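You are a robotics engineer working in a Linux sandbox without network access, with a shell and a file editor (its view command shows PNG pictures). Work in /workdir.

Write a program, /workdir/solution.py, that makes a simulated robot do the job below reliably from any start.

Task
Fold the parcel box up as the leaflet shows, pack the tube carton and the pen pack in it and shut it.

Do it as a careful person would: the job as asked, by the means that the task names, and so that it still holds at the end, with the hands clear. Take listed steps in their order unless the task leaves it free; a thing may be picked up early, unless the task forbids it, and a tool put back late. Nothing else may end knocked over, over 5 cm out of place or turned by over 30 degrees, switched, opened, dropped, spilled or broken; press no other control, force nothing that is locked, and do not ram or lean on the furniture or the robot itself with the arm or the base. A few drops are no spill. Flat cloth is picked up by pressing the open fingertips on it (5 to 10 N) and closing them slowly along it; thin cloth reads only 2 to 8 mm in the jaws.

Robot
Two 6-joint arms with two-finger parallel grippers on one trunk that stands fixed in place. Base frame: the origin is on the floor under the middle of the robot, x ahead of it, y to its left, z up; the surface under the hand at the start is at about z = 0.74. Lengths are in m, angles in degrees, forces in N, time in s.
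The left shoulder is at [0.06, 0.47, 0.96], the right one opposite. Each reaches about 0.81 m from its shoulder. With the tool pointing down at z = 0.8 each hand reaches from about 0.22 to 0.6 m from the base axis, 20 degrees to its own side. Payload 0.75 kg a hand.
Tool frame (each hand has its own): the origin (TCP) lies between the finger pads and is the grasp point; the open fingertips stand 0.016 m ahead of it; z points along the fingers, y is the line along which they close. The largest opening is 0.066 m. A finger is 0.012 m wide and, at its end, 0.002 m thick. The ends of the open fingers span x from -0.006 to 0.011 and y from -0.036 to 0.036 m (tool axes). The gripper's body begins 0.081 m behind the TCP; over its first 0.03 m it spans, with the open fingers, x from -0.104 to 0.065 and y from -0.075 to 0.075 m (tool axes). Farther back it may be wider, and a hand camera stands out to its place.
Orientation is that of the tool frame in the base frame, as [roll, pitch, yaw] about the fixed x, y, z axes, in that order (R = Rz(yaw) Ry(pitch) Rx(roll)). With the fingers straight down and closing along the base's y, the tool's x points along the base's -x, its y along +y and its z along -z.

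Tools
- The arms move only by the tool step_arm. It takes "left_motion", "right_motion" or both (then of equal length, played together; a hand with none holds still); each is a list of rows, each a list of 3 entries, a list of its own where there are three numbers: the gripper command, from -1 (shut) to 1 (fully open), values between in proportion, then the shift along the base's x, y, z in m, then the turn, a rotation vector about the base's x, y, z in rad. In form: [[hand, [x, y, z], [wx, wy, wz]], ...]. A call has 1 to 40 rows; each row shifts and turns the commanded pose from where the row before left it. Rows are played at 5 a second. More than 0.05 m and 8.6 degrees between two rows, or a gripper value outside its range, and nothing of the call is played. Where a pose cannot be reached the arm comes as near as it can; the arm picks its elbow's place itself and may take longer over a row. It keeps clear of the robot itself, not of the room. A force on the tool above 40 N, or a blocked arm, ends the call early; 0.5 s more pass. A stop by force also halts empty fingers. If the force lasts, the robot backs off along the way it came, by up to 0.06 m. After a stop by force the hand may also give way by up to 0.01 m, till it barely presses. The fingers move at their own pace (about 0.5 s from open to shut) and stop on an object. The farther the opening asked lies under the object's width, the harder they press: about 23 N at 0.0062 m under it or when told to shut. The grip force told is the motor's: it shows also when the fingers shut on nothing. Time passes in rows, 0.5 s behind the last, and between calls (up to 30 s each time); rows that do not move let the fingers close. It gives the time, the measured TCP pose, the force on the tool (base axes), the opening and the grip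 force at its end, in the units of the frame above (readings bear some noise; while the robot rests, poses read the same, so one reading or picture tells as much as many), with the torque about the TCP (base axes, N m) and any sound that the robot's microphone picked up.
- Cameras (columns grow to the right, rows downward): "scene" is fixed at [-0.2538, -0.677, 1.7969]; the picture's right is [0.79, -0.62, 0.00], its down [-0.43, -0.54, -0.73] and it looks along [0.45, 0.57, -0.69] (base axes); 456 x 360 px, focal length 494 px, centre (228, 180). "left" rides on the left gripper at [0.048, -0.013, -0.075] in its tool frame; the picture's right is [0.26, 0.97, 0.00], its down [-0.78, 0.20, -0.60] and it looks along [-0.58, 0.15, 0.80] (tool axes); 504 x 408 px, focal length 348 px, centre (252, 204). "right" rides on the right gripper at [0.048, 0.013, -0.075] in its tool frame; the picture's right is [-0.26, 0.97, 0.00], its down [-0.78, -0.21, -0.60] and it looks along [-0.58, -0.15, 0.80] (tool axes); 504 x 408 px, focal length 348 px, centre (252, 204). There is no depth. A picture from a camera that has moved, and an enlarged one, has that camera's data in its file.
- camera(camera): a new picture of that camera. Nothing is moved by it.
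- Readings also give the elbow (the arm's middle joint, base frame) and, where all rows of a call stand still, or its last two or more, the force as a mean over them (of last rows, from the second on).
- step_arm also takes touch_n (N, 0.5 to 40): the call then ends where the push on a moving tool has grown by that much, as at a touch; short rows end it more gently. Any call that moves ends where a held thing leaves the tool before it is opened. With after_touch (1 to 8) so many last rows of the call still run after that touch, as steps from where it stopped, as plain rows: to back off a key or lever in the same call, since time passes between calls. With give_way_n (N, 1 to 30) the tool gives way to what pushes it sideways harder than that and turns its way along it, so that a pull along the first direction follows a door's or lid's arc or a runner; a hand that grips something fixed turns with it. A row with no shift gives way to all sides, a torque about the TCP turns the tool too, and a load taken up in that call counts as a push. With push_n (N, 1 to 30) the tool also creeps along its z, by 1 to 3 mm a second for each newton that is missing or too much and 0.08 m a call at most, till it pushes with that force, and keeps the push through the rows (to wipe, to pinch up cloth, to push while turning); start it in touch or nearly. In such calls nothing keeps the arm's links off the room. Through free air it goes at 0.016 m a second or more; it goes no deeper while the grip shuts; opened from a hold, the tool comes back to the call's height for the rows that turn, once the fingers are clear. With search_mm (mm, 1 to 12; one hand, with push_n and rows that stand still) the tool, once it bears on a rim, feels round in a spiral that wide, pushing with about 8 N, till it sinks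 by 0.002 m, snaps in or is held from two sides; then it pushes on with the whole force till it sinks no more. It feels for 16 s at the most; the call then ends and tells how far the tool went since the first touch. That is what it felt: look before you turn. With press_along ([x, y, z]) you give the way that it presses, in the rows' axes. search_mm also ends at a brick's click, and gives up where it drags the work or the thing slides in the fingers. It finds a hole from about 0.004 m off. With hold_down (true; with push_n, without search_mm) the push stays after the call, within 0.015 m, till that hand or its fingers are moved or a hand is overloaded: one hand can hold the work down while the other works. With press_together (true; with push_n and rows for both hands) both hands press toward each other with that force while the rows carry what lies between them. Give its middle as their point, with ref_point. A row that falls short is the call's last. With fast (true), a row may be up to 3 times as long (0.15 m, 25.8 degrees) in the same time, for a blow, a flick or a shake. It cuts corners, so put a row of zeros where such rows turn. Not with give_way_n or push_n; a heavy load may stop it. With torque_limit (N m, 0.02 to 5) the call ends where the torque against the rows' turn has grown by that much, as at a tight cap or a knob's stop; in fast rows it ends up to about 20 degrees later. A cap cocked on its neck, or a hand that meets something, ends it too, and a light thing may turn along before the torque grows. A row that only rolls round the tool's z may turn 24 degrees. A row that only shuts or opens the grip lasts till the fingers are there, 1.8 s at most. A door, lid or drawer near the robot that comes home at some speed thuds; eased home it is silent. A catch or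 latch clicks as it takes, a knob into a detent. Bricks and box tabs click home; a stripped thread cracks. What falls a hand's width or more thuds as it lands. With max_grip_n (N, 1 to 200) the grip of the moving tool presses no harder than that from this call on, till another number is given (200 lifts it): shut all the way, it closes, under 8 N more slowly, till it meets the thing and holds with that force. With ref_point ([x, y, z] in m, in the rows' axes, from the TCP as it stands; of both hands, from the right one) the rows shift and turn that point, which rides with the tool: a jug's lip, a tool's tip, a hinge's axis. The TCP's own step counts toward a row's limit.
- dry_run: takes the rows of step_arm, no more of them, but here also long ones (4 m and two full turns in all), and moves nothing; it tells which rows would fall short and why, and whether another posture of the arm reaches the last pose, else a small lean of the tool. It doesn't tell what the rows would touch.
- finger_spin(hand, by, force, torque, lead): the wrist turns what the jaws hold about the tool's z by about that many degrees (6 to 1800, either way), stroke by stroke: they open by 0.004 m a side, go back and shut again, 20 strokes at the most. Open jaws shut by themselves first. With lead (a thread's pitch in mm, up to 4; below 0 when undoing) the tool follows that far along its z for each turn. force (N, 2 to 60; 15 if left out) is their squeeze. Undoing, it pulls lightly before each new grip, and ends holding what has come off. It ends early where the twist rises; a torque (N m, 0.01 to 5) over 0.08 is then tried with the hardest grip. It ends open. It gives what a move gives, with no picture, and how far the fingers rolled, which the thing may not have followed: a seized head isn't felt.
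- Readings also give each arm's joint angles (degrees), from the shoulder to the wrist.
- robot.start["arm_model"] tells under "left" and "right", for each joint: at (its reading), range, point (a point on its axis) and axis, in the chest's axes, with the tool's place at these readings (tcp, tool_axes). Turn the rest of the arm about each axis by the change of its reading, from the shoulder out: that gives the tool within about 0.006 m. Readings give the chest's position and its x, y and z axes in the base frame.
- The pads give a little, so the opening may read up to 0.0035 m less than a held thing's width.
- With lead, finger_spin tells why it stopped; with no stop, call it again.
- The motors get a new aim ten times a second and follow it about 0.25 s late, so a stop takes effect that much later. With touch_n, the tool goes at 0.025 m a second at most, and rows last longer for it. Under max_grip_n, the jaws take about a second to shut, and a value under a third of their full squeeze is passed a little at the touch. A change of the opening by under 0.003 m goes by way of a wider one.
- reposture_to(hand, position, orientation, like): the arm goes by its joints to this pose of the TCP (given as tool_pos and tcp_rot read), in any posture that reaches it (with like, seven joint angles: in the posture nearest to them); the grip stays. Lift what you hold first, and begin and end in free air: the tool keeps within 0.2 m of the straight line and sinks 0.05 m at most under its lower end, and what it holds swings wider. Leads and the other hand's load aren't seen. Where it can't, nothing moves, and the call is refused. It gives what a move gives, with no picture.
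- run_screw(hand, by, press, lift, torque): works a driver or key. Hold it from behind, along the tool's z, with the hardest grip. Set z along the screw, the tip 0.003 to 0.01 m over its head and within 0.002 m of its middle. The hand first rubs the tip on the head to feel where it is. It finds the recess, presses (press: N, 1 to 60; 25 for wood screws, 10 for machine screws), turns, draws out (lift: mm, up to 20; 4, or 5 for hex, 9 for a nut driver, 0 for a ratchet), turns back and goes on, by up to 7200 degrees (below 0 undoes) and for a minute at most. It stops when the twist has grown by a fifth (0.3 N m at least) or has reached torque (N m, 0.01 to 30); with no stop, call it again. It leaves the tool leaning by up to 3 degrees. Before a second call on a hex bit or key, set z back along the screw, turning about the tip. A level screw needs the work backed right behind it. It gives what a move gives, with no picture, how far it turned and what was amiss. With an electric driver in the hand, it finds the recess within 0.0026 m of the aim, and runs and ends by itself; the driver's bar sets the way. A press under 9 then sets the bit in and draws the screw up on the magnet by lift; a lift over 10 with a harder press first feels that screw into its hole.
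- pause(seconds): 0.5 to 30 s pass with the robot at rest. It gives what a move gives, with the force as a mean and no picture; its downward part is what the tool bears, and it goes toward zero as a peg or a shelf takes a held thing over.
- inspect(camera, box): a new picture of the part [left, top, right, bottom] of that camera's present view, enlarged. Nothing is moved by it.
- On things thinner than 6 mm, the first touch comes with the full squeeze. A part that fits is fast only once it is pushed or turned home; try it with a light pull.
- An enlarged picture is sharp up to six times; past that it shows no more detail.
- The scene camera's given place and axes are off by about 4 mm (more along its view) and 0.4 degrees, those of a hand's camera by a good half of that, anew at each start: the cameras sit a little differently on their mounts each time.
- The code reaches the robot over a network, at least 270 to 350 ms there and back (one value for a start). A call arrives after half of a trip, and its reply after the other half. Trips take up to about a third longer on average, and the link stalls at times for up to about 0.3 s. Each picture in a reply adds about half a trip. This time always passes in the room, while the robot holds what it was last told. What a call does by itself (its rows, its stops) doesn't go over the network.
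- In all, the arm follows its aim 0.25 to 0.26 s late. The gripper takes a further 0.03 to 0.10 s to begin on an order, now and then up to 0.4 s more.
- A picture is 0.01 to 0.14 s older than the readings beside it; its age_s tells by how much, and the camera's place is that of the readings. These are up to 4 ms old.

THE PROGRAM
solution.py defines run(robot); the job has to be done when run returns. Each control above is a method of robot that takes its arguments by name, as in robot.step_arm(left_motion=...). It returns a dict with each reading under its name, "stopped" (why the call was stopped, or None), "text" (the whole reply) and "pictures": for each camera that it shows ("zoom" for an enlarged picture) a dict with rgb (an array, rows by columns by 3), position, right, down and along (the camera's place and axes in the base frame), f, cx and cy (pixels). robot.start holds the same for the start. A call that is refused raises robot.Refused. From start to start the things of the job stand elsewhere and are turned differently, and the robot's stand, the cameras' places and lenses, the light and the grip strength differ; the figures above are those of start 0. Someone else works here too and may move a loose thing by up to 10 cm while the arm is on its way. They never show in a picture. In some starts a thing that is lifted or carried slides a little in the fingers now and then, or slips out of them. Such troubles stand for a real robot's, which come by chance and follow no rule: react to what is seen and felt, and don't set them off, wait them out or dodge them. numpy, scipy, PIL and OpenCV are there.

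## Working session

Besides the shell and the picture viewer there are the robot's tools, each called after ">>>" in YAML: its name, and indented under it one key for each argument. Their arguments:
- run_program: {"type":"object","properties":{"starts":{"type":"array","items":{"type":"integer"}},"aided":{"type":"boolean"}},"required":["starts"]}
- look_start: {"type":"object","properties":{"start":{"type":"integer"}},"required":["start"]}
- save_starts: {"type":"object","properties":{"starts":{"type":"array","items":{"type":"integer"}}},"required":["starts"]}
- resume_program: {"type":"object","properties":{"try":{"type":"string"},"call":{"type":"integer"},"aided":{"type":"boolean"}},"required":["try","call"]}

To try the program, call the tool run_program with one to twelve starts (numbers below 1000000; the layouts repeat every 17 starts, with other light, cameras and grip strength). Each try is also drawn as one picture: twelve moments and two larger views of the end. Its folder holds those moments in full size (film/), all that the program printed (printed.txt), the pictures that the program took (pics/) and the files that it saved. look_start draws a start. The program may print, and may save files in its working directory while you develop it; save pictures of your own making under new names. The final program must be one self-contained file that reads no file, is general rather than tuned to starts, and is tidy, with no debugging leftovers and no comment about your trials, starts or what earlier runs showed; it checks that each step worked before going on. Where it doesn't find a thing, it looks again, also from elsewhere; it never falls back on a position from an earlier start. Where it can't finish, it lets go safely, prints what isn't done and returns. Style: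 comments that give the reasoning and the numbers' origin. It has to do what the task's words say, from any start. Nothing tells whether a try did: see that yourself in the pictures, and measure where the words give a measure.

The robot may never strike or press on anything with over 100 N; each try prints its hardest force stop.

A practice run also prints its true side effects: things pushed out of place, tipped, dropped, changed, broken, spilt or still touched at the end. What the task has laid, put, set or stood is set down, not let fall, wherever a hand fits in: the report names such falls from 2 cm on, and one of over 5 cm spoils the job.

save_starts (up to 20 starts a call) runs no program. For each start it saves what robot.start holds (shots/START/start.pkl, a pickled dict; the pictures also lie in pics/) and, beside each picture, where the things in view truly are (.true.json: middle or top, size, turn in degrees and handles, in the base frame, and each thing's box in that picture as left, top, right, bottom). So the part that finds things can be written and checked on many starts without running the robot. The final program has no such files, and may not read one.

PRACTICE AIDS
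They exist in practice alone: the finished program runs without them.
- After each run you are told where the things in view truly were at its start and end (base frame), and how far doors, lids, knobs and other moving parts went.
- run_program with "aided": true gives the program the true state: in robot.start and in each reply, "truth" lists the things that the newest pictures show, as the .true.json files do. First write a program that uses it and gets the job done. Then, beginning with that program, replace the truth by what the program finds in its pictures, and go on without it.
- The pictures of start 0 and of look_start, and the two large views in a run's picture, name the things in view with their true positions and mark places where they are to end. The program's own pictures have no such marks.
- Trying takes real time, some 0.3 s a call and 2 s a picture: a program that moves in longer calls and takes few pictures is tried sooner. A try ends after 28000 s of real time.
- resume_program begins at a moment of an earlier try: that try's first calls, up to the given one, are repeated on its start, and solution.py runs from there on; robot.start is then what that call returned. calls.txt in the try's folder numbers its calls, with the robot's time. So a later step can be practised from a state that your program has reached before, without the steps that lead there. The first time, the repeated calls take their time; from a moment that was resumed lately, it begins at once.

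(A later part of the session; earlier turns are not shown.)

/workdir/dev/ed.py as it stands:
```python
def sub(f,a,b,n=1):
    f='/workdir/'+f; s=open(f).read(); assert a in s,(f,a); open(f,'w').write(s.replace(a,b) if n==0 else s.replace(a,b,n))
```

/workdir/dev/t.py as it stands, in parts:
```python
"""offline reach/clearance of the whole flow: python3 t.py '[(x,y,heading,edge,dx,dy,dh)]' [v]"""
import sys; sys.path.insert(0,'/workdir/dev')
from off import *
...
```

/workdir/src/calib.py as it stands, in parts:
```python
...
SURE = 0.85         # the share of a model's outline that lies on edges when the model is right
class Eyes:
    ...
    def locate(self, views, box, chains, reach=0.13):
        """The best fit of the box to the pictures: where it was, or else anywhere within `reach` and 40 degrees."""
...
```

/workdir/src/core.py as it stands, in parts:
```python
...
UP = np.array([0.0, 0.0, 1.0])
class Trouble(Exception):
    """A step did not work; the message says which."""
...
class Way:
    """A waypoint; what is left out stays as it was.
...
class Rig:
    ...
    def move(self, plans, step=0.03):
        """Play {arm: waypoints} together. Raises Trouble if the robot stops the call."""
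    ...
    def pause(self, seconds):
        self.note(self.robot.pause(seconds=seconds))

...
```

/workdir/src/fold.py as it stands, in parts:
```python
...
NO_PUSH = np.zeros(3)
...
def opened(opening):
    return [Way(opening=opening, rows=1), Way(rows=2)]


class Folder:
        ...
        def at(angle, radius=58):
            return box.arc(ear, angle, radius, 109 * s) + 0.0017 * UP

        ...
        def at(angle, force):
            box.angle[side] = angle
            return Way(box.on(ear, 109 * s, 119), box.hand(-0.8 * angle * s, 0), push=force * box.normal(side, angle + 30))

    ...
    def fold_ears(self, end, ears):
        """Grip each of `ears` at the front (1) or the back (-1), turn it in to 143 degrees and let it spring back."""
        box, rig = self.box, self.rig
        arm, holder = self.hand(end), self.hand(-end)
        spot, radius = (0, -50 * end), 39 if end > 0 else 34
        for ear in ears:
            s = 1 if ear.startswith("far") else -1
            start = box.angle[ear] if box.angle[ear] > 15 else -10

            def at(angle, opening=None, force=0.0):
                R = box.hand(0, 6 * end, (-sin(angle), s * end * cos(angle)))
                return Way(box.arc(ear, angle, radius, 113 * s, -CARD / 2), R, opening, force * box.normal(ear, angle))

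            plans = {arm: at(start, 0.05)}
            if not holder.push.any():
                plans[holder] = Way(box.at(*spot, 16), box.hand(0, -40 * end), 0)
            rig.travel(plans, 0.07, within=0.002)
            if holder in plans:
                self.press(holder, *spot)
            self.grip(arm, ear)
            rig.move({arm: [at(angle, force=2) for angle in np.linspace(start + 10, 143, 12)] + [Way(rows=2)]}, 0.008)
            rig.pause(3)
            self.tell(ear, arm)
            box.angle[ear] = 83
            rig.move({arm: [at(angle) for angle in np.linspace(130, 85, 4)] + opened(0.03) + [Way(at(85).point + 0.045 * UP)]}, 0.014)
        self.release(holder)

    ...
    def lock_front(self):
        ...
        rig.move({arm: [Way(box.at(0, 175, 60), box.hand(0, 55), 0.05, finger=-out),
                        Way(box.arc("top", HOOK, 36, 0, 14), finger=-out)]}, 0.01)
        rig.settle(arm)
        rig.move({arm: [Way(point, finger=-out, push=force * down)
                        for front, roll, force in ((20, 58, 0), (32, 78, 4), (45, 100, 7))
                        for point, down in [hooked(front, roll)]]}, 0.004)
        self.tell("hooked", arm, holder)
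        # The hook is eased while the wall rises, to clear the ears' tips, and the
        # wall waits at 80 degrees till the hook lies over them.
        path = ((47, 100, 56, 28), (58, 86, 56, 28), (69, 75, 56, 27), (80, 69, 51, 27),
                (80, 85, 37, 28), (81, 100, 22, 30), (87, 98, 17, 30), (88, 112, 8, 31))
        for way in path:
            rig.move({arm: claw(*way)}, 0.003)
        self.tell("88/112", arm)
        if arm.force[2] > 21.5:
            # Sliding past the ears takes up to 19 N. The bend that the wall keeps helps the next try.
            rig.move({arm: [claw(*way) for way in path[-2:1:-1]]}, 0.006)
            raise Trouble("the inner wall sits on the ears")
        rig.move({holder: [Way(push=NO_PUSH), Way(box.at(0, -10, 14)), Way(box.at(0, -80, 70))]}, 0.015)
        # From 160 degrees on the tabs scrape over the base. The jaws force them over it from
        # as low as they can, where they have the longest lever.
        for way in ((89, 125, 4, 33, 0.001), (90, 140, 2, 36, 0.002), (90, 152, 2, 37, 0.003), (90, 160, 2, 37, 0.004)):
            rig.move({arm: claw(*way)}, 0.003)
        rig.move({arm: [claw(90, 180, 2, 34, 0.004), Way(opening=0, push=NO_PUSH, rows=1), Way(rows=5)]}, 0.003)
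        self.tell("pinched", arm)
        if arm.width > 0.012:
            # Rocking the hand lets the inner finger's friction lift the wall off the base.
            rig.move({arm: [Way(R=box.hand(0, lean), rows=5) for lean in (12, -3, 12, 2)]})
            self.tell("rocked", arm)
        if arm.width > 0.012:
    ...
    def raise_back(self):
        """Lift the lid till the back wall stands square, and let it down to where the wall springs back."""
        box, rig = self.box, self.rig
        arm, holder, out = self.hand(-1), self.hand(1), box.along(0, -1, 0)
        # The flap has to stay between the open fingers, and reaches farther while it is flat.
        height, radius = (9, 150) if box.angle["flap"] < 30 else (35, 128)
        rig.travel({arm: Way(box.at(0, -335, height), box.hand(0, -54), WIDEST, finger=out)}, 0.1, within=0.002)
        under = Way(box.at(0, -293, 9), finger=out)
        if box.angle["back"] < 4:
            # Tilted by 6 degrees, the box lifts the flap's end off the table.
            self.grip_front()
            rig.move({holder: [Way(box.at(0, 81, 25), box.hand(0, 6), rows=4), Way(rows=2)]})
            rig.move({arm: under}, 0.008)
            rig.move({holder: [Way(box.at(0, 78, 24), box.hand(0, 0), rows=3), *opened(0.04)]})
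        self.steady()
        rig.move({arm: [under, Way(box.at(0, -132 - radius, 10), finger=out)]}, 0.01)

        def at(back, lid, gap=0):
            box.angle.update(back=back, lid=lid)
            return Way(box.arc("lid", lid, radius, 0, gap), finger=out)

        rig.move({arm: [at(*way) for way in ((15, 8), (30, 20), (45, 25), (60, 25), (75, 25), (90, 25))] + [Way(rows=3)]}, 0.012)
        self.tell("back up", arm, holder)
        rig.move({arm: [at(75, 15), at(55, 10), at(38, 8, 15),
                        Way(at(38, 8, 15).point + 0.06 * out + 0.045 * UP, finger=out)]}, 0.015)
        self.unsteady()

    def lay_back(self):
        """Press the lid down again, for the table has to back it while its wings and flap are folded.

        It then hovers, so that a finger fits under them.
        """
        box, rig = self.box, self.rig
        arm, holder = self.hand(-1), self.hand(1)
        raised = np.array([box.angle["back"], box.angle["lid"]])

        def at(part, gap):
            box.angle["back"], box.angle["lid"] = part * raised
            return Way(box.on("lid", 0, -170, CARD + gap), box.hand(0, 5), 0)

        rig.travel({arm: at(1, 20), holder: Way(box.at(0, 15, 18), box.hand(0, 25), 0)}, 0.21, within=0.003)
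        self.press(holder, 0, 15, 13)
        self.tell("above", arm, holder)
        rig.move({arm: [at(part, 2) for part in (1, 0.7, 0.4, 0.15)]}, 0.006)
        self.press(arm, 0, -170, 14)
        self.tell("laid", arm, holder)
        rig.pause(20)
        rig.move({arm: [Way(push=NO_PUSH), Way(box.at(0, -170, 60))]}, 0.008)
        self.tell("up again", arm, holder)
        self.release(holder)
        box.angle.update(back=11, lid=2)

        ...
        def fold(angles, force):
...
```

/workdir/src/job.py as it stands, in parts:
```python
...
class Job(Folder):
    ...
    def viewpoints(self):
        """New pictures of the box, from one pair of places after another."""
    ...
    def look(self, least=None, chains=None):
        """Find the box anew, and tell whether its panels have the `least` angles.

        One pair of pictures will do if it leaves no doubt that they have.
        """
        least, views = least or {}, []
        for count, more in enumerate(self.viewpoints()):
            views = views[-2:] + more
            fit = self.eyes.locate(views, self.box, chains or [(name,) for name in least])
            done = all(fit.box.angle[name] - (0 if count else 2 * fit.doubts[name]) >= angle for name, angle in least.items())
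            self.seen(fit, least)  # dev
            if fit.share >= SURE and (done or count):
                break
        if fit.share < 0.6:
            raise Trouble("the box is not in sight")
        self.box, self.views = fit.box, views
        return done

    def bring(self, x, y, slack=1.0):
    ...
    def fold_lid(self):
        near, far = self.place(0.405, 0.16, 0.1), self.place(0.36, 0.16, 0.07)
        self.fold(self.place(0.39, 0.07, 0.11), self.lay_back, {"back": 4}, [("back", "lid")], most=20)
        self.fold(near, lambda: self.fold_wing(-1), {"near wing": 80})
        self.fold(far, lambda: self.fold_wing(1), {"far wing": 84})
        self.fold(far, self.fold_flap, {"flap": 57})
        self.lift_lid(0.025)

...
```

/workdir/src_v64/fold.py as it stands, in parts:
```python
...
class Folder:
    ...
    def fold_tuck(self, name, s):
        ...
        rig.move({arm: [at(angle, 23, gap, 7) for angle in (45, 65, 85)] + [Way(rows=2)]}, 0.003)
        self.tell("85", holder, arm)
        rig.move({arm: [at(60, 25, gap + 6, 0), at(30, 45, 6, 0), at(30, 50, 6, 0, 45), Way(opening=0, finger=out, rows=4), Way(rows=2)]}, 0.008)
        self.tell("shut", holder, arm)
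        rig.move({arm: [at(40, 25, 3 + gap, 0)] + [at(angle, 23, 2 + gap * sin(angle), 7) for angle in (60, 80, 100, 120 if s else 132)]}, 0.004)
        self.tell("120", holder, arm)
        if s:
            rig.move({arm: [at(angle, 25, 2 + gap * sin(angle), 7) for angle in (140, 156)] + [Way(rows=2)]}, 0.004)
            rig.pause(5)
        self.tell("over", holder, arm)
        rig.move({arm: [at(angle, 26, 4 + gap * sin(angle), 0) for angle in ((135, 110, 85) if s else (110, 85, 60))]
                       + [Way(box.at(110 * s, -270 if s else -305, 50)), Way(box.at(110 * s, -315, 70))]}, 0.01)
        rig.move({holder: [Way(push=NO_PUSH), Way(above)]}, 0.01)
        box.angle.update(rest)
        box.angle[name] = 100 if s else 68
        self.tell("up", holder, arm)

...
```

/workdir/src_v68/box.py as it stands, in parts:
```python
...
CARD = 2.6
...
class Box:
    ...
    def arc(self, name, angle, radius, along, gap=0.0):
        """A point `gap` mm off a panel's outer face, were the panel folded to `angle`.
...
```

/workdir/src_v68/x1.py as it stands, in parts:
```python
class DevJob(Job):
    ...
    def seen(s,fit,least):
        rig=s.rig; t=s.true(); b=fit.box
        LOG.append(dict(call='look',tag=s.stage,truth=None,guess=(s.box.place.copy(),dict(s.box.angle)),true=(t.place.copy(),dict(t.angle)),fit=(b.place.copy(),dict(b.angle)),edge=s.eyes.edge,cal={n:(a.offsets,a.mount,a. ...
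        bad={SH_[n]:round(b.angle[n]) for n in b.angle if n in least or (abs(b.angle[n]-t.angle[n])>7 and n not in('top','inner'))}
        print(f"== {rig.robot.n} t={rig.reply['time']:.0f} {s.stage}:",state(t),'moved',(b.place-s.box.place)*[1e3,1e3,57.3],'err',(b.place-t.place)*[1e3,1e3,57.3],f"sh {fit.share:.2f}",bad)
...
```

```bash
cd /workdir; cp -r src src_v69; cat > /tmp/e.py <<'E'
import sys; sys.path.insert(0,'/workdir/dev')
from ed import sub
F='/workdir/src/fold.py'; J='/workdir/src/job.py'
sub(F,'''        """Grip each of `ears` at the front (1) or the back (-1), turn it in to 143 degrees and let it spring back."""''',
'''        """Grip each of `ears` at the front (1) or the back (-1), turn it far in and let it spring back."""''')
sub(F,'''        spot, radius = (0, -50 * end), 39 if end > 0 else 34
''','''        spot = (0, -50 * end)
        # The front ears are to rest at 82 degrees, well under the front wall's hook. The back ears
        # have to rest at 87 or more, or the rising back wall wedges itself under their tips.
        most, dwell, rest = (143, 3, 83) if end > 0 else (150, 10, 88)
''')
sub(F,'''box.arc(ear, angle, radius, 113 * s, -CARD / 2)''','''box.arc(ear, angle, 39, 115 * s, -CARD / 2)''')
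sub(F,'''np.linspace(start + 10, 143, 12)] + [Way(rows=2)]}, 0.008)
            rig.pause(3)''','''np.linspace(start + 10, most, 12)] + [Way(rows=2)]}, 0.008)
            rig.pause(dwell)''')
sub(F,'''            box.angle[ear] = 83
            rig.move({arm: [at(angle) for angle in np.linspace(130, 85, 4)] + opened(0.03) + [Way(at(85).point + 0.045 * UP)]}, 0.014)''',
'''            box.angle[ear] = rest
            rig.move({arm: [at(angle) for angle in np.linspace(130, rest + 2, 4)] + opened(0.03)
                           + [Way(at(rest + 2).point + 0.045 * UP)]}, 0.014)''')
sub(F,'''        # wall waits at 80 degrees till the hook lies over them.
        path = ((47, 100, 56, 28), (58, 86, 56, 28), (69, 75, 56, 27), (80, 69, 51, 27),
                (80, 85, 37, 28), (81, 100, 22, 30), (87, 98, 17, 30), (88, 112, 8, 31))''',
'''        # wall waits at 84 degrees till the hook lies over them.
        path = ((47, 100, 56, 28), (59, 85, 56, 28), (72, 72, 56, 27), (84, 66, 51, 25),
                (84, 81, 37, 28), (85, 96, 22, 30), (89, 96, 17, 30), (90, 110, 8, 31))''')
sub(F,'''        if arm.force[2] > 21.5:
            # Sliding past the ears takes up to 19 N.''','''        if arm.force[2] > 23:
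            # Sliding past the ears takes up to 21 N.''')
sub(F,'''for way in ((89, 125, 4, 33, 0.001)''','''for way in ((90, 125, 4, 33, 0.001)''')
sub(F,'''        if box.angle["back"] < 4:
''','''        if box.angle["back"] + box.angle["lid"] < 4:
''')
sub(F,'''        rig.pause(20)
        rig.move({arm: [Way(push=NO_PUSH), Way(box.at(0, -170, 60))]}, 0.008)''','''        rig.pause(5)
        rig.move({arm: [Way(push=NO_PUSH), Way(box.at(0, -170, 60))]}, 0.008)''')
sub(F,'''box.angle.update(back=11, lid=2)''','''box.angle.update(back=6, lid=4)''')
sub(J,'''self.lay_back, {"back": 4}, [("back", "lid")], most=20)''','''self.lay_back, {"back": 1}, [("back", "lid")], most=14)''')
sub(J,'''        least, views = least or {}, []
        for count, more in enumerate(self.viewpoints()):
            views = views[-2:] + more
            fit = self.eyes.locate(views, self.box, chains or [(name,) for name in least])
            done = all(fit.box.angle[name] - (0 if count else 2 * fit.doubts[name]) >= angle for name, angle in least.items())
            self.seen(fit, least)  # dev
            if fit.share >= SURE and (done or count):
                break
        if fit.share < 0.6:
            raise Trouble("the box is not in sight")
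        self.box, self.views = fit.box, views
        return done
''','''        least, views, tries = least or {}, [], []
        for more in self.viewpoints():
            views = views[-2:] + more
            fit = self.eyes.locate(views, self.box, chains or [(name,) for name in least])
            tries.append((fit, views))
            beyond_doubt = all(fit.box.angle[name] - 2 * fit.doubts[name] >= angle for name, angle in least.items())
            self.seen(fit, least)  # dev
            if fit.share >= SURE and (beyond_doubt or len(tries) > 1):
                break
        else:
            fit, views = max(tries, key=lambda each: each[0].share)
        if fit.share < 0.6:
            raise Trouble("the box is not in sight")
        self.box, self.views = fit.box, views
        return all(self.box.angle[name] >= angle for name, angle in least.items())
''')
E
python3 /tmp/e.py; cd dev; python3 t.py "[(.42,.15,75,.2,0,0,0)]" | cut -c1-230;  python3 t.py "[(.42,-.15,-75,.2,0,0,0),(.44,.1,80,.3,.008,.01,.05),(.44,.1,80,.3,-.008,-.01,-.05),(.44,.1,80,.2,-.008,.01,-.06),(.44,.1,80,.2,.008,-.01,.06)]" q | cut -c1-230
```

```text
0.42 0.15 75 0.2 0 0 0
finding th       t=45 gap=586 low=69 reach=0.399 qm=38 q4=31 plat=93 y=-0.424..0.439 {}
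raising th       t=66 gap=88 low=70 reach=0.518 qm=21 q4=50 plat=118 y=-0.166..0.195 {}
raising th near side t=153 gap=18 low=24 reach=0.552 qm=9 q4=26 plat=22 y=-0.084..0.221 {'L near front ear': (0, 0), 'L near side': (0, 0)}
raising th       t=171 gap=45 low=62 reach=0.556 qm=15 q4=39 plat=112 y=-0.166..0.118 {}
raising th far side t=257 gap=21 low=24 reach=0.562 qm=13 q4=24 plat=84 y=-0.072..0.233 {'L far front ear': (0, 0), 'L far side': (0, 0)}
turning in       t=280 gap=53 low=62 reach=0.552 qm=21 q4=26 plat=85 y=-0.206..0.118 {}
turning in near fron t=341 gap=21 low=29 reach=0.548 qm=19 q4=28 plat=22 y=-0.071..0.148 {'L near front ear': (0, 0), 'L near side': (6, 24), 'L far front ear': (0, 0), 'L far side': (6, 24)}
turning in near back t=404 gap=24 low=29 reach=0.558 qm=14 q4=29 plat=22 y=-0.104..0.111 {'R near back ear': (0, 0), 'R near side': (3, 24), 'R far back ear': (0, 0), 'R far side': (3, 24)}
locking th top   t=453 gap=12 low=24 reach=0.561 qm=8 q4=31 plat=20 y=0.013..0.315 {'R near side': (0, 0)}
locking th front t=530 gap=16 low=13 reach=0.566 qm=13 q4=28 plat=114 y=-0.114..0.324 {'L inner': (0, 8), 'L front': (0, 0), 'L top': (0, 36)}
raising th       t=563 gap=85 low=88 reach=0.523 qm=25 q4=33 plat=75 y=0.076..0.170 {'L front': (0, 0), 'L top': (0, 24), 'L inner': (0, 4)}
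raising th back  t=619 gap=80 low=26 reach=0.506 qm=23 q4=35 plat=42 y=-0.332..0.170 {'L front': (0, 0), 'L top': (0, 24), 'L inner': (0, 4), 'L near side': (0, 0), 'R lid': (0, 0), 'R flap': (0, 12)}
folding th back  t=664 gap=37 low=55 reach=0.577 qm=22 q4=32 plat=90 y=-0.108..0.110 {'R lid': (0, 4)}
folding th       t=682 gap=70 low=88 reach=0.546 qm=30 q4=36 plat=146 y=0.126..0.260 {'L front': (0, 4), 'L top': (0, 24), 'L inner': (0, 4)}
folding th near wing t=729 gap=22 low=20 reach=0.523 qm=17 q4=29 plat=28 y=-0.207..-0.017 {'L lid': (0, 0), 'R flap': (0, 56), 'R near wing': (0, 0), 'R lid': (0, 16)}
folding th       t=747 gap=92 low=88 reach=0.546 qm=25 q4=36 plat=79 y=0.216..0.260 {'L front': (0, 4), 'L top': (0, 24), 'L inner': (0, 4), 'L far front ear': (0, 8)}
folding th far wing t=790 gap=13 low=20 reach=0.539 qm=15 q4=38 plat=149 y=-0.207..-0.017 {'L lid': (0, 0), 'R flap': (0, 56), 'R far wing': (0, 0), 'R lid': (0, 16)}
folding th flap  t=827 gap=28 low=25 reach=0.561 qm=18 q4=35 plat=114 y=-0.268..-0.020 {'L lid': (0, 0), 'R flap': (0, 0), 'R lid': (0, 20)}
folding th       t=847 gap=79 low=88 reach=0.543 qm=26 q4=40 plat=116 y=0.081..0.260 {'L front': (0, 0), 'L top': (0, 24), 'L inner': (0, 4)}
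folding th back  t=885 gap=75 low=26 reach=0.531 qm=28 q4=31 plat=42 y=-0.337..-0.232 {'L top': (3, 44), 'L inner': (4, 44), 'L near side': (0, 0), 'R flap': (0, 32), 'R lid': (0, 16)}
packing          t=924 gap=326 low=69 reach=0.585 qm=12 q4=33 plat=90 y=-0.434..0.016 {}
packing          t=964 gap=248 low=69 reach=0.585 qm=17 q4=33 plat=140 y=0.004..0.441 {'L top': (5, 40), 'L inner': (4, 40)}
shutting t back,lid t=1038 gap=29 low=42 reach=0.573 qm=22 q4=31 plat=42 y=0.000..0.000 {'L top': (3, 44), 'L inner': (4, 44), 'L near side': (0, 0), 'R lid': (0, 20), 'L flap': (0, 0), 'L lid': (0, 4), 'R back': (0, 0)}
park             t=1051 gap=99 low=91 reach=0.566 qm=27 q4=38 plat=151 y=0.000..0.000 {}
0.42 -0.15 -75 0.2 0 0 0
0.44 0.1 80 0.3 0.008 0.01 0.05
0.44 0.1 80 0.3 -0.008 -0.01 -0.05
0.44 0.1 80 0.2 -0.008 0.01 -0.06
0.44 0.1 80 0.2 0.008 -0.01 0.06Traceback (most recent call last):
  File "/tmp/e.py", line 4, in <module>
    sub(F,'''        """Grip each of `ears` at the front (1) or the back (-1), turn it in to 143 degrees and let it spring back."""''',
    ~~~^^^^^^^^^^^^^^^^^^^^^^^^^^^^^^^^^^^^^^^^^^^^^^^^^^^^^^^^^^^^^^^^^^^^^^^^^^^^^^^^^^^^^^^^^^^^^^^^^^^^^^^^^^^^^^^^^^^^^^^^^^^^^^^^
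    '''        """Grip each of `ears` at the front (1) or the back (-1), turn it far in and let it spring back."""''')
    ^^^^^^^^^^^^^^^^^^^^^^^^^^^^^^^^^^^^^^^^^^^^^^^^^^^^^^^^^^^^^^^^^^^^^^^^^^^^^^^^^^^^^^^^^^^^^^^^^^^^^^^^^^^^^^^^^^
  File "/workdir/dev/ed.py", line 2, in sub
    f='/workdir/'+f; s=open(f).read(); assert a in s,(f,a); open(f,'w').write(s.replace(a,b) if n==0 else s.replace(a,b,n))
                       ~~~~^^^
FileNotFoundError: [Errno 2] No such file or directory: '/workdir//workdir/src/fold.py'
```

```bash
cd /workdir; sed -i "s#F='/workdir/src/fold.py'; J='/workdir/src/job.py'#F='src/fold.py'; J='src/job.py'#" /tmp/e.py; python3 /tmp/e.py && cd dev && python3 t.py "[(.42,.15,75,.2,0,0,0)]" | grep -E "turning|locking|TROU" | cut -c1-230;  python3 t.py "[(.42,-.15,-75,.2,0,0,0),(.44,.1,80,.3,.008,.01,.05),(.44,.1,80,.3,-.008,-.01,-.05),(.44,.1,80,.2,-.008,.01,-.06),(.44,.1,80,.2,.008,-.01,.06)]" q | cut -c1-230; cd ..; ./mk2.sh core box sight calib fold job dev x1; python3 -c "import solution"
```

```text
turning in       t=280 gap=53 low=62 reach=0.552 qm=21 q4=26 plat=85 y=-0.206..0.118 {}
turning in near fron t=341 gap=22 low=29 reach=0.548 qm=19 q4=28 plat=24 y=-0.071..0.146 {'L near front ear': (0, 0), 'L far front ear': (0, 0)}
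turning in near back t=418 gap=21 low=29 reach=0.564 qm=13 q4=29 plat=24 y=-0.107..0.111 {'R near back ear': (0, 0), 'R near side': (4, 24), 'R far back ear': (0, 0), 'R far side': (4, 24)}
locking th top   t=467 gap=12 low=24 reach=0.560 qm=8 q4=31 plat=20 y=0.013..0.315 {'R near side': (0, 0)}
locking th front t=544 gap=15 low=13 reach=0.566 qm=13 q4=28 plat=114 y=-0.114..0.324 {'L inner': (0, 8), 'L front': (0, 0), 'L top': (0, 36)}
0.42 -0.15 -75 0.2 0 0 0
0.44 0.1 80 0.3 0.008 0.01 0.05
0.44 0.1 80 0.3 -0.008 -0.01 -0.05
0.44 0.1 80 0.2 -0.008 0.01 -0.06
0.44 0.1 80 0.2 0.008 -0.01 0.06
```

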